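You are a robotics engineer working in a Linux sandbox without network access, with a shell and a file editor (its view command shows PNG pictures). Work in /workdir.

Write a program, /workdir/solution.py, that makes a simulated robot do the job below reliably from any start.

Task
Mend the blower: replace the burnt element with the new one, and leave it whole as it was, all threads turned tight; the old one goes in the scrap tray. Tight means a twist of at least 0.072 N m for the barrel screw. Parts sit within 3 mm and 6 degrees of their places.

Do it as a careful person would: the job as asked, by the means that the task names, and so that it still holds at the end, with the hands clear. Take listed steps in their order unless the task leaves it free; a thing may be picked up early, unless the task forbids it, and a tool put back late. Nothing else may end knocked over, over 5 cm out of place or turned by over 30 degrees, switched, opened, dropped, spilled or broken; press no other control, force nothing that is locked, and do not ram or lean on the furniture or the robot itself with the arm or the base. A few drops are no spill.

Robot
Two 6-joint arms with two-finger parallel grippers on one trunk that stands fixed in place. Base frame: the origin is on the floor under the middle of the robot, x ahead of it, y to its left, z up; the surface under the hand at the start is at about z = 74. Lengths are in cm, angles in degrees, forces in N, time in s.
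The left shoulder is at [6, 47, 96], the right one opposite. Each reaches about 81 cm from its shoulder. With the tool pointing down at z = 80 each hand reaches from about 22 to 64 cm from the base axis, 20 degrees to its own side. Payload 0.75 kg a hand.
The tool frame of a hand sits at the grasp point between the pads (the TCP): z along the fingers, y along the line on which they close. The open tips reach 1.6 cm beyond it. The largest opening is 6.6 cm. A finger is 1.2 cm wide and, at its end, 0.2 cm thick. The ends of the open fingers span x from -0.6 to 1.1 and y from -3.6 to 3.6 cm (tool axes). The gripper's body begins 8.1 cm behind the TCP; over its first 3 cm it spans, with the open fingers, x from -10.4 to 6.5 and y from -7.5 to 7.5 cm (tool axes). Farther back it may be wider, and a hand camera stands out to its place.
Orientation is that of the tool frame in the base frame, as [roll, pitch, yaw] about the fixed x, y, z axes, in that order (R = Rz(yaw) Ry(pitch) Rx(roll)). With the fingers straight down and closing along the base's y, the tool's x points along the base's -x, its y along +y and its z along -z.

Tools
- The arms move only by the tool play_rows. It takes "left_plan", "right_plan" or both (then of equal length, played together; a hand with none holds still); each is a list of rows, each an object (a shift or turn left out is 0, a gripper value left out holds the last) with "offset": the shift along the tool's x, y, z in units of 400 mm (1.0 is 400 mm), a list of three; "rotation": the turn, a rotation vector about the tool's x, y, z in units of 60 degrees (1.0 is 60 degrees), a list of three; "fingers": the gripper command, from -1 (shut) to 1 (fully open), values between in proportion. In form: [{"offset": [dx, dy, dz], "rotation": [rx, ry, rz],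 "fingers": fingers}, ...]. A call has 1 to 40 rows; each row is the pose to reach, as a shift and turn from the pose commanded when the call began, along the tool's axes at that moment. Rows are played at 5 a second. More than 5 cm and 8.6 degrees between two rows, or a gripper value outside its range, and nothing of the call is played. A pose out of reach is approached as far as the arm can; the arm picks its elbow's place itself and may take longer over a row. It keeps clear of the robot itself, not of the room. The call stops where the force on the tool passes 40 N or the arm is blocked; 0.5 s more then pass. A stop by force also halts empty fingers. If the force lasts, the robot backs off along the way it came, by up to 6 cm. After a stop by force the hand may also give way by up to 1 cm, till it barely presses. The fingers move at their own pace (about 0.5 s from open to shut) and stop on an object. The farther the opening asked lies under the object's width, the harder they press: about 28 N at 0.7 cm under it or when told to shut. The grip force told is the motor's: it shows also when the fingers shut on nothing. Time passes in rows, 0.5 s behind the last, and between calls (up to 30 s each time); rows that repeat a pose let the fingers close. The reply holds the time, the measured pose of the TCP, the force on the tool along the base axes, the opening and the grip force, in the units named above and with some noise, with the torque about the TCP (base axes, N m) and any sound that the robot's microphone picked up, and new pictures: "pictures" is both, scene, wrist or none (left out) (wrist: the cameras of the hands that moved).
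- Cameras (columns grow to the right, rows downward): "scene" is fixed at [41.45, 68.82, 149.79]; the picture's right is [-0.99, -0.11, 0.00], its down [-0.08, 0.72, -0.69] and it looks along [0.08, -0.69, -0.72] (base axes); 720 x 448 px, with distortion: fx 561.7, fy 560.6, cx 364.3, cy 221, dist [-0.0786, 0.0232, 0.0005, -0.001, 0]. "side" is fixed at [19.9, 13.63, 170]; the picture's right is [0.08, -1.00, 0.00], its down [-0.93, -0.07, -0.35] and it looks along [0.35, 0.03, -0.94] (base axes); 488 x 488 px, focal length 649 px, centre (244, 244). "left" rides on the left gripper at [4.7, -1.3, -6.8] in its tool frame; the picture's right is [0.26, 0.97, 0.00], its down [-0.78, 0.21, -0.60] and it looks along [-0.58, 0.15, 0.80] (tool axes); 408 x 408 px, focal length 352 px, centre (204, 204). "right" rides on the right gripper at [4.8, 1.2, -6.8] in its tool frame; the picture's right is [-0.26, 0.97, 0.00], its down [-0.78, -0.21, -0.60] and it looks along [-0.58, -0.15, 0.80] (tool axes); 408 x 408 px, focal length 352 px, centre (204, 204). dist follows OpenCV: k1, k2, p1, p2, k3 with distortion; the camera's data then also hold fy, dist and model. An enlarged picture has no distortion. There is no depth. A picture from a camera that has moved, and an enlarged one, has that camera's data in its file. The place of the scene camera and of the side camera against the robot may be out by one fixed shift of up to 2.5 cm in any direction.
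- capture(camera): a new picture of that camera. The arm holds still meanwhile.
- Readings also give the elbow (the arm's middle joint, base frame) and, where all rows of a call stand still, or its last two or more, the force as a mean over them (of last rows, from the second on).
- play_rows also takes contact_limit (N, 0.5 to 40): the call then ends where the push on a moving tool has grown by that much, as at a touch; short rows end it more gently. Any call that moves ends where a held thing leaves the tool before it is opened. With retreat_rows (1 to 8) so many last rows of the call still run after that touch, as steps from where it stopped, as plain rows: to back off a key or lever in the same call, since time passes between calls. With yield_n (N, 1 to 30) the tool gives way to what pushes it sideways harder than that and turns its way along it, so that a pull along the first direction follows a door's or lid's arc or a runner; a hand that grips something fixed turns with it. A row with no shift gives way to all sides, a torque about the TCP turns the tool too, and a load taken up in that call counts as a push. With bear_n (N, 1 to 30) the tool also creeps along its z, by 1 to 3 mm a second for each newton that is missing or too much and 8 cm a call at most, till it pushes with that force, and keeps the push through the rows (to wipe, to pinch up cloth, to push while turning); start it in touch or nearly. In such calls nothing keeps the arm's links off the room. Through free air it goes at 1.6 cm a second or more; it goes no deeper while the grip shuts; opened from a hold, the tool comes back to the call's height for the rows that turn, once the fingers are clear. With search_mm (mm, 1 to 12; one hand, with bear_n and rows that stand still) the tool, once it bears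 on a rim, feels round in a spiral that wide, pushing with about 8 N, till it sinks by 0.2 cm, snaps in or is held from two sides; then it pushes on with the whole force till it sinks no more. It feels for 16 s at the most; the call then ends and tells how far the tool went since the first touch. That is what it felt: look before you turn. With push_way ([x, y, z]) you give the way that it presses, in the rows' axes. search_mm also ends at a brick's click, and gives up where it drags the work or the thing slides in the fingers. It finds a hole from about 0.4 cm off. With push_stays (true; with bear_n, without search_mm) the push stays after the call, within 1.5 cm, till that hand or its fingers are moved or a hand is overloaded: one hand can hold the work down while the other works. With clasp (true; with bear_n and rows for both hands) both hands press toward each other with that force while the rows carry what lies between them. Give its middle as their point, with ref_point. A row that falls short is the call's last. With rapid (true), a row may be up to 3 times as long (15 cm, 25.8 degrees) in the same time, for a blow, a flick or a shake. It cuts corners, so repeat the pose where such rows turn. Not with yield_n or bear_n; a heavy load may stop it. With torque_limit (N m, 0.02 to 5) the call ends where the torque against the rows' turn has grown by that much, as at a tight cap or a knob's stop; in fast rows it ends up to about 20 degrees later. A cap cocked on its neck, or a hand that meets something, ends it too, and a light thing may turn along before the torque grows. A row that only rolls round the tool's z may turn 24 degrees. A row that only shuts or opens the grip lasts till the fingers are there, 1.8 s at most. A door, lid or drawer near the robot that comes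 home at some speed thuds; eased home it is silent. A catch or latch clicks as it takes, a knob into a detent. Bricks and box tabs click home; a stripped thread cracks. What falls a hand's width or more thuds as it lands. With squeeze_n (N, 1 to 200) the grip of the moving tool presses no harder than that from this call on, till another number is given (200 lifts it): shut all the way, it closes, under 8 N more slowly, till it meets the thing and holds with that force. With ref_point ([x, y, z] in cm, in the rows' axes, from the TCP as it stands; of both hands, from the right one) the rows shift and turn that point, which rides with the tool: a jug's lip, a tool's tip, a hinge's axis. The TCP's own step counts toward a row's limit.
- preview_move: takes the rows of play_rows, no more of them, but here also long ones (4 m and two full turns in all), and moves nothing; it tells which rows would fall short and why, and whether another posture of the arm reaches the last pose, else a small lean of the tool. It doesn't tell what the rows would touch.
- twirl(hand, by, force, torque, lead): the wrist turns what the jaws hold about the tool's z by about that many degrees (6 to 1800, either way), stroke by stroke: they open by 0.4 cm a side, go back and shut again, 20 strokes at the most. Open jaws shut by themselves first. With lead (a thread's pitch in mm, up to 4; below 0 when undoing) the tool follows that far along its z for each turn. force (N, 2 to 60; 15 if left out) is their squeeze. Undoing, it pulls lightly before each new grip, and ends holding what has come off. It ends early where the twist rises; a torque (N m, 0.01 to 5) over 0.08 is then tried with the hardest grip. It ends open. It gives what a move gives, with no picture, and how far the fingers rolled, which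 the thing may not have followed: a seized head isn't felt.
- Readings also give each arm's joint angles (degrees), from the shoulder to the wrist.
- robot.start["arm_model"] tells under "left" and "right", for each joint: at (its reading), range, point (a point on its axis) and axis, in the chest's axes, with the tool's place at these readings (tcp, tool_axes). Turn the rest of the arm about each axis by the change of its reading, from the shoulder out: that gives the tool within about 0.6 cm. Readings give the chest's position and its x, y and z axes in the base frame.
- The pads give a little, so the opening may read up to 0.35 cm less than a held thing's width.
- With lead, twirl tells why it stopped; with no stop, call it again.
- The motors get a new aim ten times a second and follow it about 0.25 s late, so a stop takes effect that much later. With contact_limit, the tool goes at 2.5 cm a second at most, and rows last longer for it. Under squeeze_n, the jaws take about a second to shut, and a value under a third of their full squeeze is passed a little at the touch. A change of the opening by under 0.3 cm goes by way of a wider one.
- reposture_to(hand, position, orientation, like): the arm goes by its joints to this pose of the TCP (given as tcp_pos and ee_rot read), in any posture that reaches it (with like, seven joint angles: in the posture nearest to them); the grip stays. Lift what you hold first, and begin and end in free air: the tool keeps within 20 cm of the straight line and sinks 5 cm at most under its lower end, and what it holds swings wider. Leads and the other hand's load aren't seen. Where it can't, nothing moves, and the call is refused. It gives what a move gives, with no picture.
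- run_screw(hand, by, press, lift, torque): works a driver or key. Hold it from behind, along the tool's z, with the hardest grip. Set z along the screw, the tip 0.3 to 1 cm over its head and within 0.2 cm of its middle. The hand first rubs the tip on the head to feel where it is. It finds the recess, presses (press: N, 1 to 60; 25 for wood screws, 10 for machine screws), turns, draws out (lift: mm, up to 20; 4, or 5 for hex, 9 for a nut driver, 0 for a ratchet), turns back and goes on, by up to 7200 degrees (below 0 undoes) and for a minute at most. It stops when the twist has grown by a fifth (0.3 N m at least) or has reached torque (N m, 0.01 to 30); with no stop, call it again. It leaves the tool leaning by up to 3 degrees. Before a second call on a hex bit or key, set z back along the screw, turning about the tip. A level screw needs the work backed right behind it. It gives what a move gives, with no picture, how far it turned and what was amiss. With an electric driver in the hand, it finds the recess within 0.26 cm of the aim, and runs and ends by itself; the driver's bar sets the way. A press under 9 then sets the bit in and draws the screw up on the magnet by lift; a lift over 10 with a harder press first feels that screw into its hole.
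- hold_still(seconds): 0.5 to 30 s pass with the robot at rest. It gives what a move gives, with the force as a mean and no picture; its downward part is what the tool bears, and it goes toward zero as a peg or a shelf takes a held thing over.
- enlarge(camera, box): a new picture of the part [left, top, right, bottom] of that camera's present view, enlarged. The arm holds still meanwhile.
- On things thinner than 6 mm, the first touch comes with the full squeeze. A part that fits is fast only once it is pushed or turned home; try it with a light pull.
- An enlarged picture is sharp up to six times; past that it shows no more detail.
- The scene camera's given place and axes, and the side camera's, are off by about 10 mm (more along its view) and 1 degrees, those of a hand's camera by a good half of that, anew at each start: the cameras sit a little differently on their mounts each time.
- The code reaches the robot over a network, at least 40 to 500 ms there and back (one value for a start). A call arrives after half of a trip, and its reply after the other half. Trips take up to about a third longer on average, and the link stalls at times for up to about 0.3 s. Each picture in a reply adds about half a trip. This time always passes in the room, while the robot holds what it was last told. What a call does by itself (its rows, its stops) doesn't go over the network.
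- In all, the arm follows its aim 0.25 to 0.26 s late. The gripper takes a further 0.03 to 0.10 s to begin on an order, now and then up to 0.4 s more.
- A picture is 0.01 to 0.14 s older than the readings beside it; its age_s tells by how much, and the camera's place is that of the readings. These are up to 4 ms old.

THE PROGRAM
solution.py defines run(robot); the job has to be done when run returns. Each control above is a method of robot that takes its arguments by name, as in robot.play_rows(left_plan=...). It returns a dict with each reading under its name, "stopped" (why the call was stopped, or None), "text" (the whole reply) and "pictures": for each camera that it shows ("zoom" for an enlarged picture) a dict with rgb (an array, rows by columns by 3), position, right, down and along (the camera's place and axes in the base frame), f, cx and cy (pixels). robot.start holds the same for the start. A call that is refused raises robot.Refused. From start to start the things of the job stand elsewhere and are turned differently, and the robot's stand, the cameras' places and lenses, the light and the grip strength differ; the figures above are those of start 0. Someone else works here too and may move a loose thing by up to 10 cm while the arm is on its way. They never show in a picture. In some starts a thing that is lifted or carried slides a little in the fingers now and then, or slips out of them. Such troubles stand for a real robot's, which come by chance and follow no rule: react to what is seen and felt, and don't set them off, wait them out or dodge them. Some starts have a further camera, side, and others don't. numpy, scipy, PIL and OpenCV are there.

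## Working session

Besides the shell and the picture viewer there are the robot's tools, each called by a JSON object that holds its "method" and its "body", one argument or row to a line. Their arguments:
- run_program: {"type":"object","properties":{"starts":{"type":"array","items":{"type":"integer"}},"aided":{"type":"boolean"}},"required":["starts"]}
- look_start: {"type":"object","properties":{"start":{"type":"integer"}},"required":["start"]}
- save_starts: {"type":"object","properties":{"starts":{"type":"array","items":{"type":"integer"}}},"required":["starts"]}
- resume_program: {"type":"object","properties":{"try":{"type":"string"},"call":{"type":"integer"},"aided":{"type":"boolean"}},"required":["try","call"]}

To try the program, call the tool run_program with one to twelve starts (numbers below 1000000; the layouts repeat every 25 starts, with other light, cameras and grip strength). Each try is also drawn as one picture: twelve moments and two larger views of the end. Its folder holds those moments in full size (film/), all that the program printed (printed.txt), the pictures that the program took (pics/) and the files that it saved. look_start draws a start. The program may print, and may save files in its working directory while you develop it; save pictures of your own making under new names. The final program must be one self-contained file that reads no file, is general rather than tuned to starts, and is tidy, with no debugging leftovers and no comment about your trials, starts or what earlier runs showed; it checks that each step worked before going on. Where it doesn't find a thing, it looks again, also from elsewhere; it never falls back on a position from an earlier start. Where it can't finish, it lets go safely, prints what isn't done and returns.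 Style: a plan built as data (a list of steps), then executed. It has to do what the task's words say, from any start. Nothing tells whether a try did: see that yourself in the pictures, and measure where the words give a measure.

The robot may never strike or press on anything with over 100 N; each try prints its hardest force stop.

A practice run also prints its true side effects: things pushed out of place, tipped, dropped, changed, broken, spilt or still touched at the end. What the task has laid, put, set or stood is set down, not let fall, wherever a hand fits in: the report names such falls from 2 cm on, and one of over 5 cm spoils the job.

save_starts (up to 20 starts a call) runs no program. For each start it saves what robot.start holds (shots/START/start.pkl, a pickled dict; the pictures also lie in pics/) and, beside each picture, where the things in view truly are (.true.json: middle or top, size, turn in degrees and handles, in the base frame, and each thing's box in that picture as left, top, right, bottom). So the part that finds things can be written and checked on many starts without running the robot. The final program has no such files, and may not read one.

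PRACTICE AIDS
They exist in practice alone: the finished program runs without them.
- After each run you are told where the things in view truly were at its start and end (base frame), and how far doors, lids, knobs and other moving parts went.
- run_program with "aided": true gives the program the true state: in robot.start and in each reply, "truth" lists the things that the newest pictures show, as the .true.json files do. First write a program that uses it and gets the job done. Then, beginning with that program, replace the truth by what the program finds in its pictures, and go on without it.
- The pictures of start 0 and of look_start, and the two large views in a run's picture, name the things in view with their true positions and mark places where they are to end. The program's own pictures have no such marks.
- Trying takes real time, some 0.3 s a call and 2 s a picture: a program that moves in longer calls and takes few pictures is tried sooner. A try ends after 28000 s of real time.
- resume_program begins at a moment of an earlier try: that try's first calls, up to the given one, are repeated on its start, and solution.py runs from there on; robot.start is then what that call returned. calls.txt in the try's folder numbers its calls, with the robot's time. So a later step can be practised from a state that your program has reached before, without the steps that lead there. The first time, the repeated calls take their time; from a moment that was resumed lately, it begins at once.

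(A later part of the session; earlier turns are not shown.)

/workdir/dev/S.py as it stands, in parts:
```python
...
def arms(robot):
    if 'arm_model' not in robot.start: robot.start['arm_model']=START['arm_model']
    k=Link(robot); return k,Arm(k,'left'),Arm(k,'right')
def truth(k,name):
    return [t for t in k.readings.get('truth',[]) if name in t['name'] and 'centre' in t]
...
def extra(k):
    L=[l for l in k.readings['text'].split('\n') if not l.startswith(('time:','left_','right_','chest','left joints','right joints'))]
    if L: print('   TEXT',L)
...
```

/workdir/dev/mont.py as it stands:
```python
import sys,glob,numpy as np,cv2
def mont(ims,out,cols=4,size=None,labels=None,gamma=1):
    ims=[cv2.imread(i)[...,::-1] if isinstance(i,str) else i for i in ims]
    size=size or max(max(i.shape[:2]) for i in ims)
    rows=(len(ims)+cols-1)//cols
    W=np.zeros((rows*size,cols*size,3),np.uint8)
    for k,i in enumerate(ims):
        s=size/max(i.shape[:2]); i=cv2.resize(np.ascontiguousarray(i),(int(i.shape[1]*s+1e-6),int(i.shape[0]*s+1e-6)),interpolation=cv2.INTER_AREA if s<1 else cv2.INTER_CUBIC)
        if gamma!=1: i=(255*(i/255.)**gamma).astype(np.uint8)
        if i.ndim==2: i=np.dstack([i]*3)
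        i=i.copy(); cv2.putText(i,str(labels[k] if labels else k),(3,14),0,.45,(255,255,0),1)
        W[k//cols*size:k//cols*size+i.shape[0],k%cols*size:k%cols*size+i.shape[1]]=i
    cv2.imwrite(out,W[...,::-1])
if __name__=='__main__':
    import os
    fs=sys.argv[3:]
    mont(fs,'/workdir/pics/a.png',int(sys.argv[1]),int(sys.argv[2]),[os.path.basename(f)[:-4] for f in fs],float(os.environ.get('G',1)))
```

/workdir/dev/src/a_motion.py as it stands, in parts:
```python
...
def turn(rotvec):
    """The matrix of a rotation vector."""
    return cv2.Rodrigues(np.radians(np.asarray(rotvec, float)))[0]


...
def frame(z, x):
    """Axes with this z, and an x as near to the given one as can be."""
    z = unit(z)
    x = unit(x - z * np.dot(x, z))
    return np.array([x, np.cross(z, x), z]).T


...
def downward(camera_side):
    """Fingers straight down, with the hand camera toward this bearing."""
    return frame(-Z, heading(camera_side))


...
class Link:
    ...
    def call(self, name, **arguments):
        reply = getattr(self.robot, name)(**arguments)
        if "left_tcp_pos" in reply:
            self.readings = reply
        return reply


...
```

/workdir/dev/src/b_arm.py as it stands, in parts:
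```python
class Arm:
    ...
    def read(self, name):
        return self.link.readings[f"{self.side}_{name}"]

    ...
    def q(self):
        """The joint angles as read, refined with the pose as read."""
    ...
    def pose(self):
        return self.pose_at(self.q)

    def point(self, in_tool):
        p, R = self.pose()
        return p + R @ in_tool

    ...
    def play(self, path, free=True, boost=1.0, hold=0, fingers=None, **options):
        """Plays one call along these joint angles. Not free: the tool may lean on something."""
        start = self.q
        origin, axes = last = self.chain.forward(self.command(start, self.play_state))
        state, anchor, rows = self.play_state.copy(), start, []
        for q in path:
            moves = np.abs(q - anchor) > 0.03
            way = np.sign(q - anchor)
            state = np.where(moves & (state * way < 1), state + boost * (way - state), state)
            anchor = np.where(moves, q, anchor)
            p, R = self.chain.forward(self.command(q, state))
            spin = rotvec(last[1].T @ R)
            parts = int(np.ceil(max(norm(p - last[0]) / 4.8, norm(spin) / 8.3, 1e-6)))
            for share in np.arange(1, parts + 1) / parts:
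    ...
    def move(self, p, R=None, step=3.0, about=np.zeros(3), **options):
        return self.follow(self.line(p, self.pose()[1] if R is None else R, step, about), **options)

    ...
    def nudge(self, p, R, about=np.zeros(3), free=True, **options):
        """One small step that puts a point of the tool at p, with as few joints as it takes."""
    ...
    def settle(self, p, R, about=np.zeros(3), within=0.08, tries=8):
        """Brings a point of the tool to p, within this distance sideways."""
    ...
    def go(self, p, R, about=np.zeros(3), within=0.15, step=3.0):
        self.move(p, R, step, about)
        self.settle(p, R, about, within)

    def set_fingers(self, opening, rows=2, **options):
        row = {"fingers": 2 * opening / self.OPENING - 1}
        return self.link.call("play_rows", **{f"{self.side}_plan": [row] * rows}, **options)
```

{"method": "resume_program", "body": {
  "try": "runs/036_start0",
  "call": 68,
  "aided": true
}}

```text
start 0: the program ran to its end; ended at 252 s after 83 calls; force stops 0; side effects: bl driver is still touched; picture: runs/038_start0/film.png
truly, at the start (base frame, cm): steel barrel middle [45.5, 24.0, 88.1], turned -90.0 degrees; heat guard middle [45.5, 24.0, 87.3], turned -90.0 degrees; new element middle [54.9, 2.4, 76.1], turned -71.0 degrees; nozzle middle [45.5, 24.0, 93.5], turned -90.0 degrees; scrap tray top [51.0, -6.0, 75.3], turned -90.0 degrees; cross screwdriver middle [34.0, 0.0, 76.4], turned 90.0 degrees; hand blower middle [49.2, 24.0, 79.8], turned -90.0 degrees; blower kit board middle [44.0, 24.0, 74.9], turned -90.0 degrees; scrap tray middle [51.0, -6.0, 76.3], turned -90.0 degrees
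truly, at the end (base frame, cm): ceramic diffuser middle [45.6, 23.9, 90.4], turned -90.0 degrees; steel barrel middle [45.6, 23.9, 88.1], turned -90.0 degrees; new element middle [54.9, 2.4, 76.1], turned -71.0 degrees; barrel screw middle [45.6, 27.0, 84.6], turned -74.0 degrees; barrel screw middle [45.6, 20.8, 84.4], turned -90.0 degrees; burnt element middle [45.6, 23.9, 86.6], turned -90.0 degrees; scrap tray top [51.0, -6.0, 75.3], turned -90.0 degrees; cross screwdriver middle [44.5, 27.5, 95.0], turned 153.0 degrees; hand blower middle [49.3, 23.9, 79.8], turned -90.0 degrees; blower kit board middle [44.0, 24.0, 74.9], turned -90.0 degrees; blower leaflet middle [80.6, 15.7, 87.3], turned -108.0 degrees; scrap tray middle [51.0, -6.0, 76.3], turned -90.0 degrees
set  129.5 [ 0.1  -0.01 -0.24] F 18.3 M 0.05 q7 -165 [(-90.0, [45.5, 27.1, 84.4], 0)] (84.9, 88) 
turn 140.2 [-0.08  0.3  -0.2 ] F 12.9 M -0.05 q7 165 [(-130.0, [45.5, 27.1, 84.5], 0)] (84.9, 89) 
set  160.9 [ 0.07 -0.25  0.09] F 27.6 M 0.01 q7 -165 [(-129.0, [45.5, 27.1, 84.5], 0)] (85.2, 90) 
turn 171.8 [-0.1   0.19 -0.13] F 10.8 M -0.01 q7 165 [(146.0, [45.5, 27.1, 84.5], 0)] (85.0, 89) 
set  186.8 [ 0.06 -0.14  0.15] F 30.6 M -0.02 q7 -165 [(146.0, [45.5, 27.1, 84.5], 0)] (85.3, 89) 
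turn 198.1 [ 0.62  0.03 -0.37] F 1.3 M -0.04 q7 165 [(159.0, [45.5, 27.1, 84.5], 0)] (84.8, 90) 
set  213.1 [ 0.09 -0.04  0.11] F 23.4 M -0.03 q7 -165 [(159.0, [45.5, 27.1, 84.5], 0)] (85.2, 89) 
turn 223.8 [-0.05  0.27 -0.08] F 20.0 M -0.05 q7 165 [(51.0, [45.6, 27.1, 84.6], 0)] (85.1, 90) 
set  241.3 [0.1  0.04 0.21] F 23.8 M -0.01 q7 -165 [(52.0, [45.6, 27.0, 84.6], 0)] (85.4, 90) 
turn 252.2 [-0.7  0.1 -0.3] F 9.1 M 0.03 q7 166 [(-74.0, [45.6, 27.0, 84.6], 0)] (84.8, 89)
```

```bash
cd /workdir; python3 - <<'EOF'
p='dev/src/b_arm.py'; s=open(p).read()
s=s.replace('''    def set_fingers(self''','''    def roll(self, by, step=22, hold=0, **options):
        """Turns the last joint alone; positive is clockwise, seen from behind the hand."""
        count = int(np.ceil(abs(by) / step))
        rows = [{"rotation": [0, 0, by * min(k / count, 1) / 60]} for k in range(1, count + hold + 1)]
        return self.link.call("play_rows", **{f"{self.side}_plan": rows}, **options)

    def set_fingers(self''')
open(p,'w').write(s)
EOF
cat > solution.py <<'EOF'
import sys,os; sys.path.insert(0,'/workdir/dev')
from S import *
def run(robot):
    k,L,R=arms(robot)
    tip=vec(0,0.05,12.85); S=vec(45.13,27.69,85.3)
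    zoom=lambda:k.call('enlarge',camera='left',box=[160,20,250,110])
    def st(tag):
        t=truth(k,'barrel screw'); d=truth(k,'driver')
        print(tag,'%.0f'%(time.time()-t0),L.point(tip)-S,'F',L.read('wrist_force')[2],[(a['yaw'],a['centre'][2],a['tilt']) for a in t][:1],(d[0]['foot_top_z'][0]) if d else None,k.readings['stopped'] or '',end=' | '); extra(k)
    G=turn([1.5,1.5,0])@downward(180); t0=time.time()
    L.move(S+[0,0,1.5],G,about=tip)
    L.roll(L.q[5]+153)
    floor=-.24
    for n in range(17):
        G0=frame(G[:,2],L.pose()[1][:,0])
        L.settle(S+[0,0,floor+.55],G0,tip,.07)
        L.nudge(S+[0,0,floor+.15],G0,tip)
        L.nudge(S+[0,0,floor-(.25 if n else .55)],G0,tip,free=False)
        print(n,'set',L.point(tip)-S,L.read('wrist_force')[2],end=' | ')
        L.roll(-270 if n else -280,pictures='wrist'); st('turn')
        floor+=.052
        G0=frame(G[:,2],L.pose()[1][:,0])
        L.nudge(S+[0,0,floor+.6],G0,tip); print('up',L.point(tip)-S)
        L.roll(270)
        if n%2==0: zoom()
EOF
```

```text
(no output)
```

{"method": "resume_program", "body": {
  "try": "runs/036_start0",
  "call": 68,
  "aided": true
}}

```text
start 0: the program ran to its end; ended at 317 s after 162 calls; force stops 0; side effects: bl driver is still touched; picture: runs/039_start0/film.png
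truly, at the start (base frame, cm): steel barrel middle [45.5, 24.0, 88.1], turned -90.0 degrees; heat guard middle [45.5, 24.0, 87.3], turned -90.0 degrees; new element middle [54.9, 2.4, 76.1], turned -71.0 degrees; nozzle middle [45.5, 24.0, 93.5], turned -90.0 degrees; scrap tray top [51.0, -6.0, 75.3], turned -90.0 degrees; cross screwdriver middle [34.0, 0.0, 76.4], turned 90.0 degrees; hand blower middle [49.2, 24.0, 79.8], turned -90.0 degrees; blower kit board middle [44.0, 24.0, 74.9], turned -90.0 degrees; scrap tray middle [51.0, -6.0, 76.3], turned -90.0 degrees
truly, at the end (base frame, cm): ceramic diffuser middle [45.3, 24.0, 90.4], turned -87.0 degrees; steel barrel middle [45.3, 24.0, 88.1], turned -87.0 degrees; new element middle [54.9, 2.4, 76.1], turned -71.0 degrees; barrel screw middle [45.1, 27.1, 84.9], turned -164.0 degrees; barrel screw middle [45.4, 20.9, 84.4], turned -87.0 degrees; nozzle middle [52.9, 45.4, 77.1], turned -90.0 degrees; scrap tray top [51.0, -6.0, 75.3], turned -90.0 degrees; cross screwdriver middle [44.2, 26.5, 96.8], turned 39.0 degrees; hand blower middle [49.0, 24.2, 79.8], turned -87.0 degrees; blower kit board middle [44.0, 24.0, 74.9], turned -90.0 degrees; blower leaflet middle [80.6, 15.7, 87.3], turned -108.0 degrees; scrap tray middle [51.0, -6.0, 76.3], turned -90.0 degrees
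0 set [ 0.02 -0.12  0.05] 18.7 | turn 11 [ 0.51  0.29 -0.33] F 7.2 [(103.0, 84.4, 0)] 84.7  | up [-0.51 -0.24  0.35]
1 set [ 0.23  0.06 -0.19] 7.2 | turn 25 [ 0.07 -0.12 -0.13] F 6.0 [(16.0, 84.5, 0)] 85.0  | up [ 0.02 -0.11  0.38]
2 set [ 0.11  0.1  -0.13] 8.9 | turn 35 [ 0.07 -0.11 -0.06] F 7.6 [(-74.0, 84.6, 0)] 85.0  | up [-0.01 -0.    0.16]
3 set [ 0.11  0.1  -0.07] 12.3 | turn 46 [ 0.06 -0.14 -0.01] F 9.5 [(-164.0, 84.6, 0)] 85.1  | up [-0.06  0.23  0.39]
4 set [ 0.12  0.05 -0.  ] 10.1 | turn 56 [ 0.04 -0.12  0.04] F 9.5 [(106.0, 84.7, 0)] 85.1  | up [-0.15  0.04  0.35]
5 set [0.11 0.06 0.03] 13.9 | turn 67 [ 0.06 -0.06  0.1 ] F 11.5 [(16.0, 84.7, 0)] 85.2  | up [-0.09 -0.01  0.38]
6 set [0.12 0.05 0.11] 15.8 | turn 76 [ 0.09 -0.02  0.15] F 12.6 [(-73.0, 84.8, 0)] 85.3  | up [-0.04 -0.01  0.36]
7 set [0.02 0.07 0.16] 12.1 | turn 91 [ 0.08 -0.02  0.21] F 14.7 [(-163.0, 84.9, 0)] 85.3  | up [-0.05 -0.03  0.46]
8 set [0.08 0.   0.21] 10.8 | turn 101 [ 0.12 -0.1   0.23] F 15.9 [(107.0, 84.9, 0)] 85.3  | up [-0.03 -0.06  0.46]
9 set [0.1  0.04 0.33] 12.7 | turn 116 [-0.09 -0.05  0.22] F 11.2 [(82.0, 84.9, 0)] 85.3  | up [-0.4  -0.15  0.24]
10 set [ 0.15 -0.05  0.51] 17.4 | turn 127 [-0.3  -0.02  0.22] F 11.8 [(-89.0, 84.9, 0)] 85.3  | up [-0.09  0.    0.88]
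11 set [0.05 0.12 0.52] 12.8 | turn 141 [-0.2  -0.13  0.46] F 8.5 [(-113.0, 84.9, 0)] 85.5  | up [0.1  0.28 1.04]
12 set [-0.22 -0.25  0.33] 10.1 | turn 153 [ 0.01 -0.35  0.25] F 5.1 [(-113.0, 84.9, 0)] 85.3  | up [-0.3   0.54  0.69]
13 set [0.1  0.08 0.24] 3.7 | turn 163 [ 0.14  0.65 -0.12] F 0.5 [(-125.0, 84.9, 0)] 84.9  | up [-0.37 -0.72  1.07]
14 set [0.16 0.   0.19] 3.7 | turn 172 [ 0.08  0.66 -0.11] F 0.0 [(-125.0, 84.9, 0)] 84.9  | up [-0.27 -0.5   1.05]
15 set [ 0.11 -0.1   0.43] 3.6 | turn 183 [0.13 0.4  0.18] F 0.1 [(-158.0, 84.9, 0)] 85.2  | up [-0.29 -0.52  1.08]
16 set [0.07 0.01 0.32] 4.0 | turn 192 [0.06 0.51 0.03] F 0.1 [(-164.0, 84.9, 0)] 85.0  | up [-0.18 -0.46  1.04]
```

```bash
cd /workdir; sed -n '125,165p' runs/039_start0/calls.txt | tr '\n' ';'; ls runs/039_start0/pics/*left.png | tr '\n' ' '; ls runs/039_start0/pics | head -3
```

```text
125 182.7 s play_rows;126 183.5 s play_rows;127 186.7 s play_rows;128 187.4 s play_rows;129 188.2 s play_rows;130 191.4 s play_rows;131 192.3 s play_rows;132 195.4 s play_rows;133 195.5 s enlarge;134 196.3 s play_rows;135 197.1 s play_rows;136 197.8 s play_rows;137 198.6 s play_rows;138 199.4 s play_rows;139 200.2 s play_rows;140 200.9 s play_rows;141 201.7 s play_rows;142 202.5 s play_rows;143 203.2 s play_rows;144 206.4 s play_rows;145 207.2 s play_rows;146 210.4 s play_rows;147 211.2 s play_rows;148 211.9 s play_rows;149 212.7 s play_rows;150 215.9 s play_rows;151 216.8 s play_rows;152 220.0 s play_rows;153 220.1 s enlarge;154 220.9 s play_rows;155 221.6 s play_rows;156 222.7 s play_rows;157 223.4 s play_rows;158 224.2 s play_rows;159 225.0 s play_rows;160 225.8 s play_rows;161 226.6 s play_rows;162 227.3 s play_rows;163 228.1 s play_rows;164 231.3 s play_rows;165 232.1 s play_rows;runs/039_start0/pics/101_left.png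 runs/039_start0/pics/117_left.png runs/039_start0/pics/127_left.png runs/039_start0/pics/137_left.png runs/039_start0/pics/144_left.png runs/039_start0/pics/155_left.png runs/039_start0/pics/161_left.png runs/039_start0/pics/176_left.png runs/039_start0/pics/183_left.png runs/039_start0/pics/198_left.png runs/039_start0/pics/207_left.png runs/039_start0/pics/222_left.png runs/039_start0/pics/233_left.png runs/039_start0/pics/242_left.png runs/039_start0/pics/249_left.png runs/039_start0/pics/259_left.png runs/039_start0/pics/267_left.png 090_zoom.json
090_zoom.png
101_left.json
```

```bash
cd /workdir; cat > solution.py <<'EOF'
import sys,os; sys.path.insert(0,'/workdir/dev')
from S import *
def run(robot):
    k,L,R=arms(robot)
    tip=vec(0,0.05,12.85); S0=vec(45.13,27.69,85.3); S=S0.copy()
    zoom=lambda:k.call('enlarge',camera='left',box=[160,20,250,110])
    def st(tag):
        t=truth(k,'barrel screw'); d=truth(k,'driver'); b=truth(k,'hand blower')
        print(tag,L.point(tip)-S,'F',L.read('wrist_force')[2],[(a['yaw'],a['centre'],a['tilt']) for a in t][:1],(d[0]['foot_top_z'][0]) if d else None,b[0]['yaw'],k.readings['stopped'] or '',end=' | '); extra(k)
    G=turn([1.5,1.5,0])@downward(180); t0=time.time()
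    st('start'); print()
    L.play_state[:]=0
    floor=.23
    for n in range(9):
        G0=frame(G[:,2],L.pose()[1][:,0])
        here=L.point(tip)*[1,1,0]+[0,0,S[2]]
        for i in range(3):
            L.nudge(here+[0,0,floor+.8],G0,tip,pictures='wrist')
            if (L.point(tip)-S)[2]>floor+.6: break
        st('up'); print()
        L.roll(270); zoom()
        G0=frame(G[:,2],L.pose()[1][:,0])
        L.settle(S+[0,0,floor+.55],G0,tip,.07)
        L.nudge(S+[0,0,floor+.15],G0,tip)
        L.nudge(S+[0,0,floor-.2],G0,tip,free=False)
        print(n,'set',L.point(tip)-S,L.read('wrist_force')[2],end=' | ')
        L.roll(-270,pictures='wrist'); st('turn'); print()
        floor+=.052
EOF
```

```text
(no output)
```

{"method": "resume_program", "body": {
  "try": "runs/039_start0",
  "call": 150,
  "aided": true
}}

```text
start 0: the program ran to its end; ended at 332 s after 97 calls; force stops 0; side effects: none; picture: runs/040_start0/film.png
truly, at the start (base frame, cm): steel barrel middle [45.5, 24.0, 88.1], turned -90.0 degrees; heat guard middle [45.5, 24.0, 87.3], turned -90.0 degrees; new element middle [54.9, 2.4, 76.1], turned -71.0 degrees; nozzle middle [45.5, 24.0, 93.5], turned -90.0 degrees; scrap tray top [51.0, -6.0, 75.3], turned -90.0 degrees; cross screwdriver middle [34.0, 0.0, 76.4], turned 90.0 degrees; hand blower middle [49.2, 24.0, 79.8], turned -90.0 degrees; blower kit board middle [44.0, 24.0, 74.9], turned -90.0 degrees; scrap tray middle [51.0, -6.0, 76.3], turned -90.0 degrees
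truly, at the end (base frame, cm): ceramic diffuser middle [45.5, 24.0, 90.4], turned -90.0 degrees; steel barrel middle [45.5, 24.0, 88.1], turned -90.0 degrees; new element middle [54.9, 2.4, 76.1], turned -71.0 degrees; barrel screw middle [45.5, 27.1, 84.9], turned -173.0 degrees; barrel screw middle [45.5, 20.9, 84.4], turned -90.0 degrees; nozzle middle [52.9, 45.4, 77.1], turned -90.0 degrees; scrap tray top [51.0, -6.0, 75.3], turned -90.0 degrees; cross screwdriver middle [43.6, 29.6, 95.2], turned -61.0 degrees; hand blower middle [49.3, 24.0, 79.8], turned -90.0 degrees; blower kit board middle [44.0, 24.0, 74.9], turned -90.0 degrees; blower leaflet middle [80.6, 15.7, 87.3], turned -108.0 degrees; scrap tray middle [51.0, -6.0, 76.3], turned -90.0 degrees
start [ 0.1  -0.08  0.23] F 16.9 [(107.0, [45.6, 27.1, 84.9], 0)] 85.3 -90.0  | 
up [ 0.07 -0.01  1.11] F -4.7 [(112.0, [45.5, 27.1, 84.9], 0)] 86.2 -90.0  | 
0 set [0.08 0.07 0.24] 14.3 | turn [ 0.14 -0.06  0.25] F 11.8 [(18.0, [45.6, 27.1, 84.9], 0)] 85.3 -90.0  | 
up [-0.05  0.12  1.05] F -4.4 [(25.0, [45.6, 27.1, 84.9], 0)] 86.1 -90.0  | 
1 set [0.05 0.02 0.23] 10.4 | turn [ 0.05 -0.07  0.24] F 6.9 [(-73.0, [45.5, 27.1, 84.9], 0)] 85.3 -90.0  | 
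up [-0.02 -0.07  1.32] F -5.0 [(-71.0, [45.5, 27.1, 84.9], 0)] 86.4 -90.0  | 
2 set [0.04 0.02 0.23] 11.0 | turn [ 0.13 -0.06  0.23] F 6.1 [(-163.0, [45.6, 27.1, 84.9], 0)] 85.3 -90.0  | 
up [ 0.26 -0.11  1.48] F -5.8 [(-157.0, [45.5, 27.1, 84.9], 0)] 86.6 -90.0  | 
3 set [0.11 0.04 0.25] 5.8 | turn [ 0.02 -0.05  0.25] F 4.1 [(107.0, [45.5, 27.1, 84.9], 0)] 85.3 -90.0  | 
up [ 0.03 -0.1   1.41] F -3.7 [(108.0, [45.6, 27.1, 84.9], 0)] 86.5 -90.0  | 
4 set [0.02 0.05 0.27] 1.6 | turn [-0.04 -0.11  0.26] F 0.7 [(18.0, [45.5, 27.1, 84.9], 0)] 85.3 -90.0  | 
up [-0.07  0.    1.33] F -6.5 [(17.0, [45.5, 27.1, 84.9], 0)] 86.4 -90.0  | 
5 set [0.05 0.02 0.35] 3.2 | turn [ 0.01 -0.02  0.25] F 3.5 [(-73.0, [45.5, 27.1, 84.9], 0)] 85.3 -90.0  | 
up [-0.03  0.05  1.39] F -4.6 [(-175.0, [45.5, 27.1, 84.9], 0)] 86.5 -90.0  | 
6 set [ 0.08 -0.02  0.42] 3.5 | turn [-0.14 -0.09  0.13] F -0.9 [(-175.0, [45.5, 27.1, 84.9], 0)] 85.2 -90.0 stopped in row 13 (left hand): the held thing left the tool; the commanded pose is now the measured one |    TEXT ['stopped in row 13 (left hand): the held thing left the tool; the commanded pose is now the measured one']

up [-0.05 -0.16  1.83] F -4.7 [(-175.0, [45.5, 27.1, 84.9], 0)] 85.2 -90.0  | 
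7 set [-0.   -0.07  0.39] 3.6 | turn [-0.25 -0.12  0.05] F 1.5 [(-173.0, [45.5, 27.1, 84.9], 0)] 84.9 -90.0  | 
up [-0.16 -0.14  1.55] F -4.8 [(-173.0, [45.5, 27.1, 84.9], 0)] 84.9 -90.0  | 
8 set [0.02 0.04 0.58] 2.2 | turn [-0.19  0.18  0.25] F 1.3 [(-173.0, [45.5, 27.1, 84.9], 0)] 84.9 -90.0  |
```

```bash
cd /workdir; ls runs/040_start0/pics/*.png | xargs -n1 basename | tr '\n' ' '; python3 dev/mont.py 4 400 $(ls runs/040_start0/pics/*.png | tail -15 | head -12)
```

```text
184_left.png 185_left.png 186_left.png 187_left.png 190_zoom.png 195_left.png 196_left.png 197_left.png 199_zoom.png 211_left.png 212_left.png 213_left.png 216_zoom.png 220_left.png 221_left.png 222_left.png 224_zoom.png 233_left.png 234_left.png 235_left.png 237_zoom.png 244_left.png 245_left.png 246_left.png 248_zoom.png 259_left.png 260_left.png 261_left.png 263_zoom.png 268_left.png 269_left.png 272_zoom.png 279_left.png 280_left.png 282_zoom.png 289_left.png 
```

View /workdir/pics/a.png

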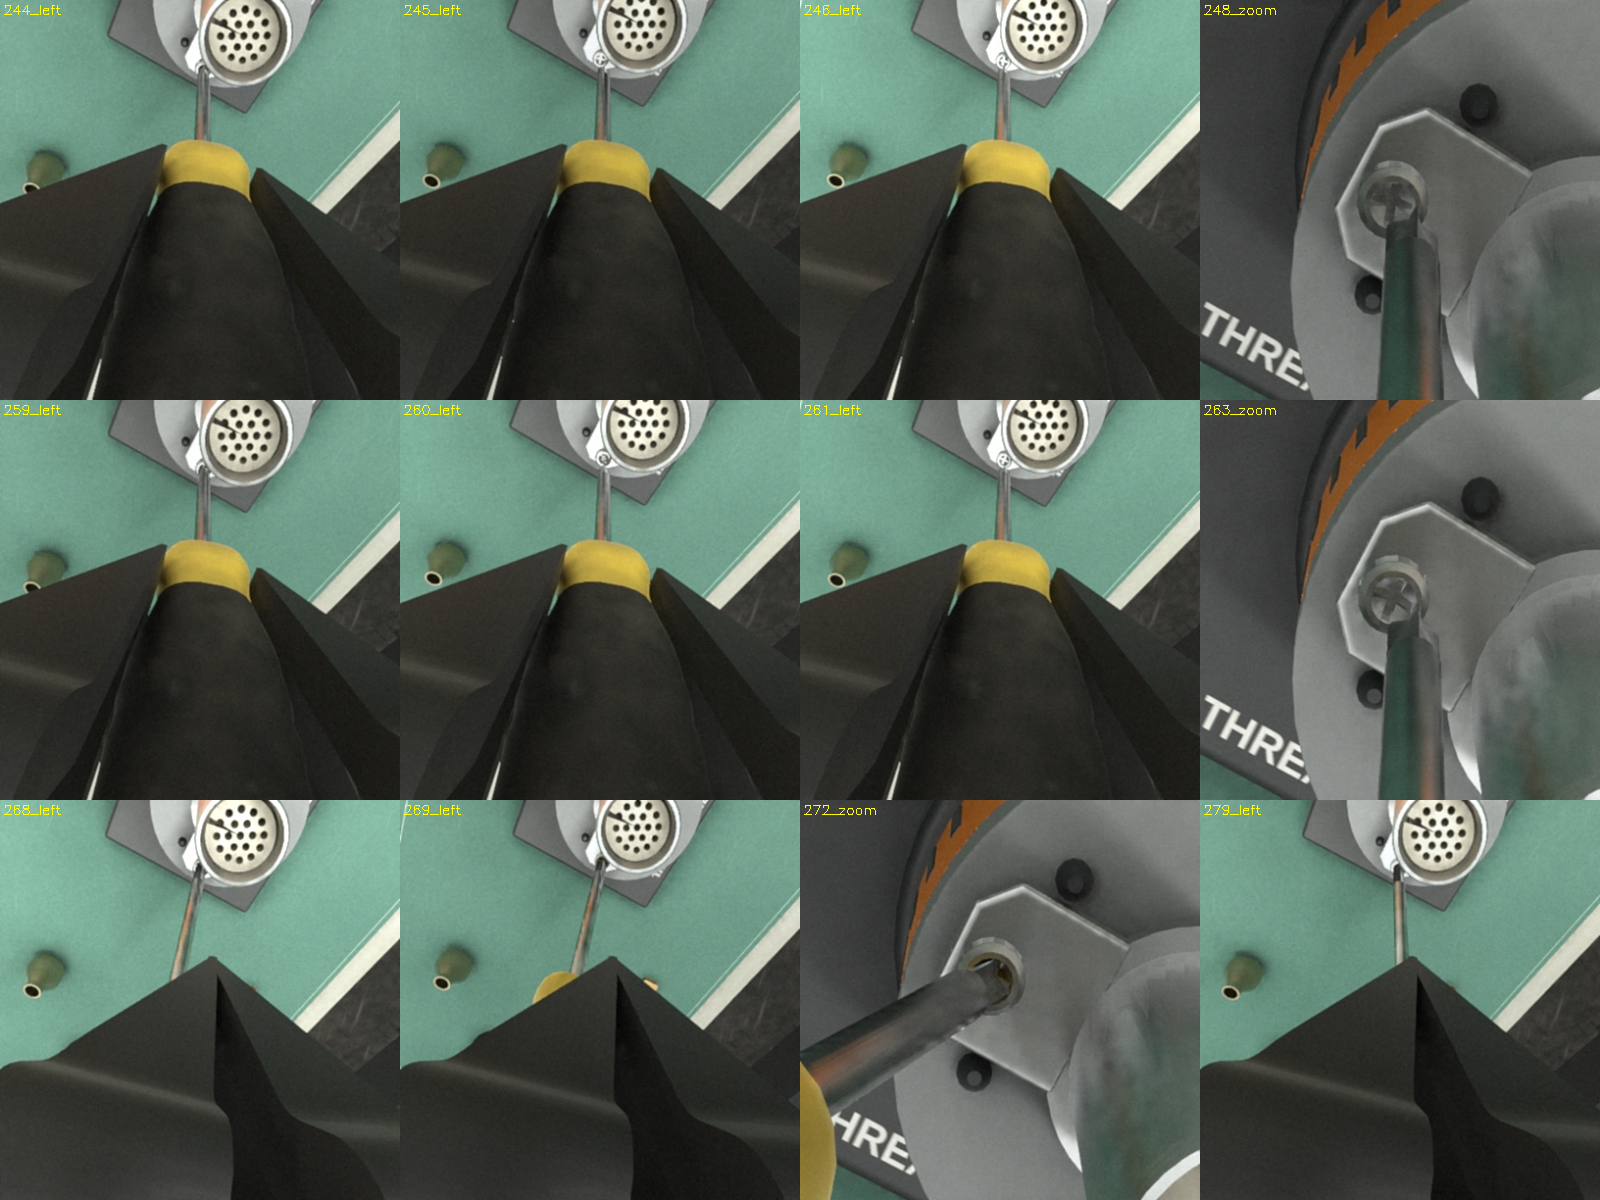

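```bash
cd /workdir; cat > /tmp/t.py <<'EOF'
import cv2,glob,numpy as np,os
fs=sorted(glob.glob('runs/036_start0/pics/*left.png'))[2:3]+sorted(glob.glob('runs/039_start0/pics/*left.png'))[:9]+sorted(glob.glob('runs/040_start0/pics/*left.png'))[:22]
for f in fs:
    im=cv2.imread(f).astype(float); b,g,r=im[...,0],im[...,1],im[...,2]
    m=((np.minimum(r,g)-b)>35)&(r>g*.95)&(r<g*1.35); m[:130]=0; m[:,:140]=0; m[:,280:]=0; m[230:]=0
    if m.sum()<100: print(f,'none'); continue
    v,u=np.nonzero(m); col=m[:,200:215]
    print(f[5:8],os.path.basename(f)[:3],'%.1f %.1f'%(u.mean(),v.mean()),m.sum(),'top %.1f'%np.mean(col.argmax(0)),'bot %.1f'%np.mean(408-col[::-1].argmax(0)))
EOF
python3 /tmp/t.py; tail -32 runs/040_start0/calls.txt | tr '\n' ';'
```

```text
036 085 205.3 165.9 3653 top 143.5 bot 185.3
039 101 210.0 167.6 3490 top 142.9 bot 185.4
039 117 210.4 168.0 3556 top 142.9 bot 185.9
039 127 210.1 168.1 3583 top 142.7 bot 186.0
039 137 210.5 168.2 3552 top 142.8 bot 186.3
039 144 210.6 168.3 3553 top 143.1 bot 186.4
039 155 210.1 168.8 3653 top 142.9 bot 186.8
039 161 210.4 169.0 3665 top 142.8 bot 187.4
039 176 210.1 169.1 3656 top 143.2 bot 187.3
039 183 210.5 168.9 3619 top 143.2 bot 187.1
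040 184 210.2 169.0 3645 top 143.1 bot 187.1
040 185 210.6 168.9 3592 top 143.3 bot 186.9
040 186 210.4 169.0 3626 top 143.2 bot 187.1
040 187 210.5 169.0 3606 top 143.3 bot 187.1
040 195 209.9 169.1 3678 top 143.1 bot 187.2
040 196 210.5 168.9 3611 top 143.3 bot 187.1
040 197 210.4 169.0 3634 top 143.1 bot 187.1
040 211 210.0 169.1 3675 top 143.1 bot 187.1
040 212 210.5 169.0 3629 top 143.2 bot 187.1
040 213 210.7 168.9 3588 top 143.3 bot 186.9
040 220 210.0 169.1 3682 top 142.9 bot 187.1
040 221 210.4 169.0 3642 top 143.0 bot 187.1
040 222 210.4 169.0 3649 top 142.9 bot 187.1
040 233 210.7 168.9 3599 top 143.1 bot 187.0
040 234 210.5 169.0 3633 top 143.0 bot 187.1
040 235 210.5 168.9 3629 top 142.9 bot 186.9
040 244 210.3 168.8 3602 top 143.1 bot 186.8
040 245 210.6 168.7 3584 top 143.1 bot 186.9
040 246 210.1 169.0 3663 top 142.8 bot 187.0
040 259 210.5 168.8 3610 top 143.1 bot 186.9
040 260 210.4 169.0 3635 top 143.1 bot 186.9
040 261 210.5 168.8 3627 top 143.0 bot 186.9
216 291.4 s play_rows;217 292.2 s play_rows;218 293.0 s play_rows;219 296.2 s play_rows;220 297.0 s play_rows;221 297.8 s play_rows;222 301.0 s play_rows;223 301.1 s enlarge;224 301.9 s play_rows;225 302.9 s play_rows;226 303.6 s play_rows;227 304.4 s play_rows;228 308.0 s play_rows;229 308.8 s play_rows;230 312.1 s play_rows;231 312.1 s enlarge;232 313.1 s play_rows;233 313.9 s play_rows;234 314.7 s play_rows;235 315.5 s play_rows;236 316.2 s play_rows;237 317.2 s play_rows;238 320.5 s play_rows;239 321.3 s play_rows;240 324.6 s play_rows;241 324.6 s enlarge;242 325.4 s play_rows;243 326.2 s play_rows;244 327.0 s play_rows;245 327.8 s play_rows;246 328.5 s play_rows;247 331.7 s play_rows;
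```

```bash
cd /workdir; cat > solution.py <<'EOF'
import sys,os; sys.path.insert(0,'/workdir/dev')
from S import *
def run(robot):
    k,L,R=arms(robot)
    def st(tag):
        t=truth(k,'barrel screw'); d=truth(k,'driver')
        print(tag,k.readings['time'],L.read('tcp_pos'),'F',L.read('wrist_force'),'M',L.read('moment')[2],'gap',L.gap,L.read('grasp_force'),[(a['yaw'],a['centre'],a['tilt']) for a in t][:1],(d[0]['foot_top_z'][0],d[0]['tilt']) if d else None,k.readings['stopped'] or ''); extra(k)
    st('start')
    for n in range(9):
        L.roll(-30,pictures='wrist'); st('turn')
EOF
```

```text
(no output)
```

{"method": "resume_program", "body": {
  "try": "runs/040_start0",
  "call": 227,
  "aided": true
}}

```text
start 0: the program ran to its end; ended at 314 s after 9 calls; force stops 0; side effects: bl driver is still touched; bl driver does not stay where it was left; picture: runs/041_start0/film.png
truly, at the start (base frame, cm): steel barrel middle [45.5, 24.0, 88.1], turned -90.0 degrees; heat guard middle [45.5, 24.0, 87.3], turned -90.0 degrees; new element middle [54.9, 2.4, 76.1], turned -71.0 degrees; nozzle middle [45.5, 24.0, 93.5], turned -90.0 degrees; scrap tray top [51.0, -6.0, 75.3], turned -90.0 degrees; cross screwdriver middle [34.0, 0.0, 76.4], turned 90.0 degrees; hand blower middle [49.2, 24.0, 79.8], turned -90.0 degrees; blower kit board middle [44.0, 24.0, 74.9], turned -90.0 degrees; scrap tray middle [51.0, -6.0, 76.3], turned -90.0 degrees
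truly, at the end (base frame, cm): ceramic diffuser middle [45.5, 24.0, 90.4], turned -90.0 degrees; steel barrel middle [45.5, 24.0, 88.1], turned -90.0 degrees; new element middle [54.9, 2.4, 76.1], turned -71.0 degrees; barrel screw middle [45.5, 27.1, 84.9], turned -173.0 degrees; barrel screw middle [45.5, 20.9, 84.4], turned -90.0 degrees; nozzle middle [52.9, 45.4, 77.1], turned -90.0 degrees; scrap tray top [51.0, -6.0, 75.3], turned -90.0 degrees; cross screwdriver middle [45.0, 28.4, 95.5], turned -74.0 degrees; hand blower middle [49.3, 24.0, 79.8], turned -90.0 degrees; blower kit board middle [44.0, 24.0, 74.9], turned -90.0 degrees; blower leaflet middle [80.6, 15.7, 87.3], turned -108.0 degrees; scrap tray middle [51.0, -6.0, 76.3], turned -90.0 degrees
start 304.4 [45.56, 27.4, 98.56] F [0.4, -0.1, 3.7] M 0.0 gap 2.44 28.1 [(-175.0, [45.5, 27.1, 84.9], 0)] (85.5, 88) 
turn 305.4 [45.55, 27.37, 98.49] F [2.5, -0.8, 6.3] M -0.01 gap 2.44 27.7 [(-175.0, [45.5, 27.1, 84.9], 0)] (85.4, 88) 
turn 306.4 [45.52, 27.36, 98.5] F [1.6, -1.2, 7.7] M 0.0 gap 2.44 27.8 [(-173.0, [45.5, 27.1, 84.9], 0)] (85.4, 88) 
turn 307.5 [45.48, 27.28, 98.42] F [5.8, -2.8, 9.8] M -0.48 gap 2.44 28.0 [(-173.0, [45.5, 27.1, 84.9], 0)] (85.4, 89) 
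turn 308.5 [45.48, 27.2, 98.43] F [-2.3, 1.5, 0.8] M -0.54 gap 2.6 27.8 [(-173.0, [45.5, 27.1, 84.9], 0)] (85.4, 90) 
turn 309.5 [45.42, 27.12, 98.42] F [0.4, 1.4, 2.9] M -0.53 gap 2.52 27.4 [(-173.0, [45.5, 27.1, 84.9], 0)] (85.3, 89) 
turn 310.5 [45.43, 27.17, 98.42] F [0.6, 1.3, -0.1] M -0.62 gap 2.18 28.1 [(-173.0, [45.5, 27.1, 84.9], 0)] (85.3, 87) 
turn 311.5 [45.38, 27.16, 98.4] F [5.5, -1.6, 5.7] M -1.0 gap 2.34 28.1 [(-173.0, [45.5, 27.1, 84.9], 0)] (85.2, 85) 
turn 312.5 [45.24, 26.8, 98.42] F [0.6, -2.2, 3.8] M -0.5 gap 2.11 28.0 [(-173.0, [45.5, 27.1, 84.9], 0)] (85.3, 81) 
turn 313.5 [45.39, 26.99, 98.4] F [2.5, -1.8, 2.6] M -0.14 gap 1.12 27.8 [(-173.0, [45.5, 27.1, 84.9], 0)] (85.2, 77)
```

```bash
cd /workdir; cat > solution.py <<'EOF'
import sys,os; sys.path.insert(0,'/workdir/dev')
from S import *
def run(robot):
    k,L,R=arms(robot)
    def st(tag):
        t=truth(k,'barrel screw'); d=truth(k,'driver')
        print(tag,L.read('tcp_pos')[2],'q7 %.0f'%L.q[5],'F',L.read('wrist_force')[2],'M',L.read('moment')[2],[(a['yaw'],a['centre'][2],a['tilt']) for a in t][:1],(k.readings['stopped'] or '')[:70], [l for l in k.readings['text'].split('\n') if 'heard' in l])
    st('start')
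    L.roll(-90,step=6,torque_limit=.15,pictures='wrist'); st('ccw')
    for a in (15,15,-20,-20,-20,40,40,-40,-40,-20,-20,-20):
        L.roll(a,step=6,torque_limit=.2,pictures='wrist'); st(a)
EOF
```

```text
(no output)
```

{"method": "resume_program", "body": {
  "try": "runs/040_start0",
  "call": 227,
  "aided": true
}}

```text
start 0: the program ran to its end; ended at 327 s after 13 calls; force stops 0; side effects: bl driver is still touched; picture: runs/042_start0/film.png
truly, at the start (base frame, cm): steel barrel middle [45.5, 24.0, 88.1], turned -90.0 degrees; heat guard middle [45.5, 24.0, 87.3], turned -90.0 degrees; new element middle [54.9, 2.4, 76.1], turned -71.0 degrees; nozzle middle [45.5, 24.0, 93.5], turned -90.0 degrees; scrap tray top [51.0, -6.0, 75.3], turned -90.0 degrees; cross screwdriver middle [34.0, 0.0, 76.4], turned 90.0 degrees; hand blower middle [49.2, 24.0, 79.8], turned -90.0 degrees; blower kit board middle [44.0, 24.0, 74.9], turned -90.0 degrees; scrap tray middle [51.0, -6.0, 76.3], turned -90.0 degrees
truly, at the end (base frame, cm): ceramic diffuser middle [45.5, 24.0, 90.4], turned -90.0 degrees; steel barrel middle [45.5, 24.0, 88.1], turned -90.0 degrees; new element middle [54.9, 2.4, 76.1], turned -71.0 degrees; barrel screw middle [45.5, 27.1, 84.9], turned -79.0 degrees; barrel screw middle [45.5, 20.9, 84.4], turned -90.0 degrees; nozzle middle [52.9, 45.4, 77.1], turned -90.0 degrees; scrap tray top [51.0, -6.0, 75.3], turned -90.0 degrees; cross screwdriver middle [46.0, 27.0, 95.6], turned 22.0 degrees; hand blower middle [49.3, 24.0, 79.8], turned -90.0 degrees; blower kit board middle [44.0, 24.0, 74.9], turned -90.0 degrees; blower leaflet middle [80.6, 15.7, 87.3], turned -108.0 degrees; scrap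 tray middle [51.0, -6.0, 76.3], turned -90.0 degrees
start 98.56 q7 -139 F 3.7 M 0.0 [(-175.0, 84.9, 0)]  []
ccw 98.41 q7 -54 F -0.9 M 0.0 [(-173.0, 84.9, 0)] stopped in row 15 (left hand): the torque grew by the amount asked; th []
15 98.41 q7 -69 F 0.4 M 0.05 [(-179.0, 84.9, 0)]  []
15 98.4 q7 -83 F 1.1 M 0.04 [(166.0, 84.9, 0)]  []
-20 98.41 q7 -64 F -2.3 M -0.04 [(176.0, 84.9, 0)]  []
-20 98.41 q7 -44 F -1.9 M -0.02 [(-163.0, 84.9, 0)]  []
-20 98.42 q7 -24 F -3.1 M -0.01 [(-139.0, 84.9, 0)]  []
40 98.4 q7 -64 F -0.6 M 0.01 [(-174.0, 84.9, 0)]  []
40 98.37 q7 -104 F 0.1 M 0.04 [(146.0, 84.9, 0)]  []
-40 98.38 q7 -64 F -4.9 M -0.02 [(176.0, 84.9, 0)]  []
-40 98.42 q7 -25 F -2.4 M -0.03 [(-144.0, 84.9, 0)]  []
-20 98.42 q7 -5 F -1.7 M -0.03 [(-122.0, 84.9, 0)]  []
-20 98.42 q7 16 F -1.5 M -0.03 [(-99.0, 84.9, 0)]  []
-20 98.42 q7 36 F -2.4 M 0.0 [(-79.0, 84.9, 0)]  []
```

```bash
cd /workdir; tail -1 runs/042_start0/calls.txt; python3 - <<'EOF'
p='dev/src/b_arm.py'; s=open(p).read()
s=s.replace('''        state, anchor, rows = self.play_state.copy(), start, []
''','''        state = np.clip(self.play_state, -1.3, 1.3) if free else self.play_state
        anchor, rows = start, []
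''')
open(p,'w').write(s)
EOF
cat > solution.py <<'EOF'
import sys,os; sys.path.insert(0,'/workdir/dev')
from S import *
def run(robot):
    k,L,R=arms(robot)
    tip=vec(0,0.05,12.85); S=vec(45.13,27.69,85.3)
    def st(tag):
        t=truth(k,'barrel screw'); b=truth(k,'hand blower')
        print(tag,L.point(tip)-S,'F',L.read('wrist_force')[2],[(a['yaw'],a['centre'][1:]) for a in t],b and b[0]['yaw'],(k.readings['stopped'] or '')[:50])
    G=turn([1.5,1.5,0])@downward(180)
    L.nudge(L.point(tip)+[0,0,.9],L.pose()[1],tip,pictures='wrist'); st('lift')
    L.move(S+[0,0,9],G,about=tip); S=S+[0,-6.2,0]
    L.move(S+[0,0,9],G,about=tip); L.go(S+[0,0,1.5],G,tip); k.call('enlarge',camera='left',box=[160,20,250,110])
    L.roll(L.q[5]+135)
    floor=-.24
    for n in range(11):
        G0=frame(G[:,2],L.pose()[1][:,0])
        L.settle(S+[0,0,floor+.6],G0,tip,.07)
        L.nudge(S+[0,0,floor+.2],G0,tip)
        L.nudge(S+[0,0,floor-(.1 if n>1 else .35)],G0,tip,free=False)
        print(n,'set',L.point(tip)-S,L.read('wrist_force')[2],end=' | ')
        L.roll(-270,pictures='wrist',torque_limit=.35); st('turn')
        floor=min(floor+.052,.25)
        G0=frame(G[:,2],L.pose()[1][:,0])
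        L.nudge(L.point(tip)+[0,0,.8],G0,tip)
        if (L.point(tip)-S)[2]<floor+.55: L.nudge(S+[0,0,floor+.8],G0,tip)
        if n<10: L.roll(270)
    L.set_fingers(0,1,pictures='wrist'); st('end')
    L.move(S+[0,0,9],G,about=tip)
EOF
```

```text
240 327.2 s play_rows
```

{"method": "resume_program", "body": {
  "try": "runs/042_start0",
  "call": 240,
  "aided": true
}}

```text
start 0: the program ran to its end; ended at 476 s after 117 calls; force stops 0; side effects: bl driver is still touched; picture: runs/043_start0/film.png
truly, at the start (base frame, cm): steel barrel middle [45.5, 24.0, 88.1], turned -90.0 degrees; heat guard middle [45.5, 24.0, 87.3], turned -90.0 degrees; new element middle [54.9, 2.4, 76.1], turned -71.0 degrees; nozzle middle [45.5, 24.0, 93.5], turned -90.0 degrees; scrap tray top [51.0, -6.0, 75.3], turned -90.0 degrees; cross screwdriver middle [34.0, 0.0, 76.4], turned 90.0 degrees; hand blower middle [49.2, 24.0, 79.8], turned -90.0 degrees; blower kit board middle [44.0, 24.0, 74.9], turned -90.0 degrees; scrap tray middle [51.0, -6.0, 76.3], turned -90.0 degrees
truly, at the end (base frame, cm): ceramic diffuser middle [45.5, 24.0, 90.4], turned -90.0 degrees; steel barrel middle [45.5, 24.0, 88.1], turned -90.0 degrees; new element middle [54.9, 2.4, 76.1], turned -71.0 degrees; barrel screw middle [45.5, 27.1, 84.9], turned -79.0 degrees; barrel screw middle [45.5, 20.9, 84.9], turned -72.0 degrees; scrap tray top [51.0, -6.0, 75.3], turned -90.0 degrees; cross screwdriver middle [45.9, 20.7, 104.2], turned 6.0 degrees; hand blower middle [49.3, 24.0, 79.8], turned -90.0 degrees; blower kit board middle [44.0, 24.0, 74.9], turned -90.0 degrees; scrap tray middle [51.0, -6.0, 76.3], turned -90.0 degrees; blower leaflet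 middle [80.6, 15.7, 87.3], turned -108.0 degrees
lift [-0.19  0.13  0.75] F -5.1 [(-79.0, [27.1, 84.9]), (-90.0, [20.9, 84.4])] -90.0 
0 set [ 0.16  0.1  -0.14] 11.6 | turn [ 0.09  0.04 -0.2 ] F 10.9 [(-79.0, [27.1, 84.9]), (99.0, [20.9, 84.4])] -90.0 
1 set [ 0.17  0.08 -0.17] 11.0 | turn [ 0.08  0.08 -0.12] F 10.6 [(-79.0, [27.1, 84.9]), (10.0, [20.9, 84.5])] -90.0 
2 set [ 0.14  0.08 -0.11] 3.4 | turn [ 0.12  0.1  -0.06] F 9.6 [(-79.0, [27.1, 84.9]), (-80.0, [20.9, 84.6])] -90.0 
3 set [ 0.13  0.07 -0.07] 6.2 | turn [ 0.1   0.06 -0.02] F 9.6 [(-79.0, [27.1, 84.9]), (-170.0, [20.9, 84.6])] -90.0 
4 set [ 0.14  0.09 -0.01] 5.7 | turn [0.09 0.1  0.05] F 9.4 [(-79.0, [27.1, 84.9]), (100.0, [20.9, 84.7])] -90.0 
5 set [0.1  0.09 0.04] 10.7 | turn [0.08 0.09 0.1 ] F 10.0 [(-79.0, [27.1, 84.9]), (11.0, [20.9, 84.7])] -90.0 
6 set [0.09 0.09 0.11] 13.4 | turn [0.08 0.1  0.16] F 13.0 [(-79.0, [27.1, 84.9]), (-77.0, [20.9, 84.8])] -90.0 
7 set [0.11 0.05 0.16] 4.0 | turn [0.09 0.09 0.23] F 2.9 [(-79.0, [27.1, 84.9]), (-167.0, [20.9, 84.9])] -90.0 
8 set [0.08 0.08 0.23] 1.7 | turn [0.1  0.08 0.28] F 8.8 [(-79.0, [27.1, 84.9]), (104.0, [20.8, 84.9])] -90.0 
9 set [0.08 0.04 0.34] 8.2 | turn [0.08 0.06 0.24] F 7.6 [(-79.0, [27.1, 84.9]), (17.0, [20.8, 84.9])] -90.0 
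10 set [0.09 0.02 0.34] 10.9 | turn [0.12 0.08 0.25] F 6.0 [(-79.0, [27.1, 84.9]), (-75.0, [20.8, 84.9])] -90.0 
end [-0.07 -0.13  1.34] F -5.3 [(-79.0, [27.1, 84.9]), (-72.0, [20.9, 84.9])] -90.0
```

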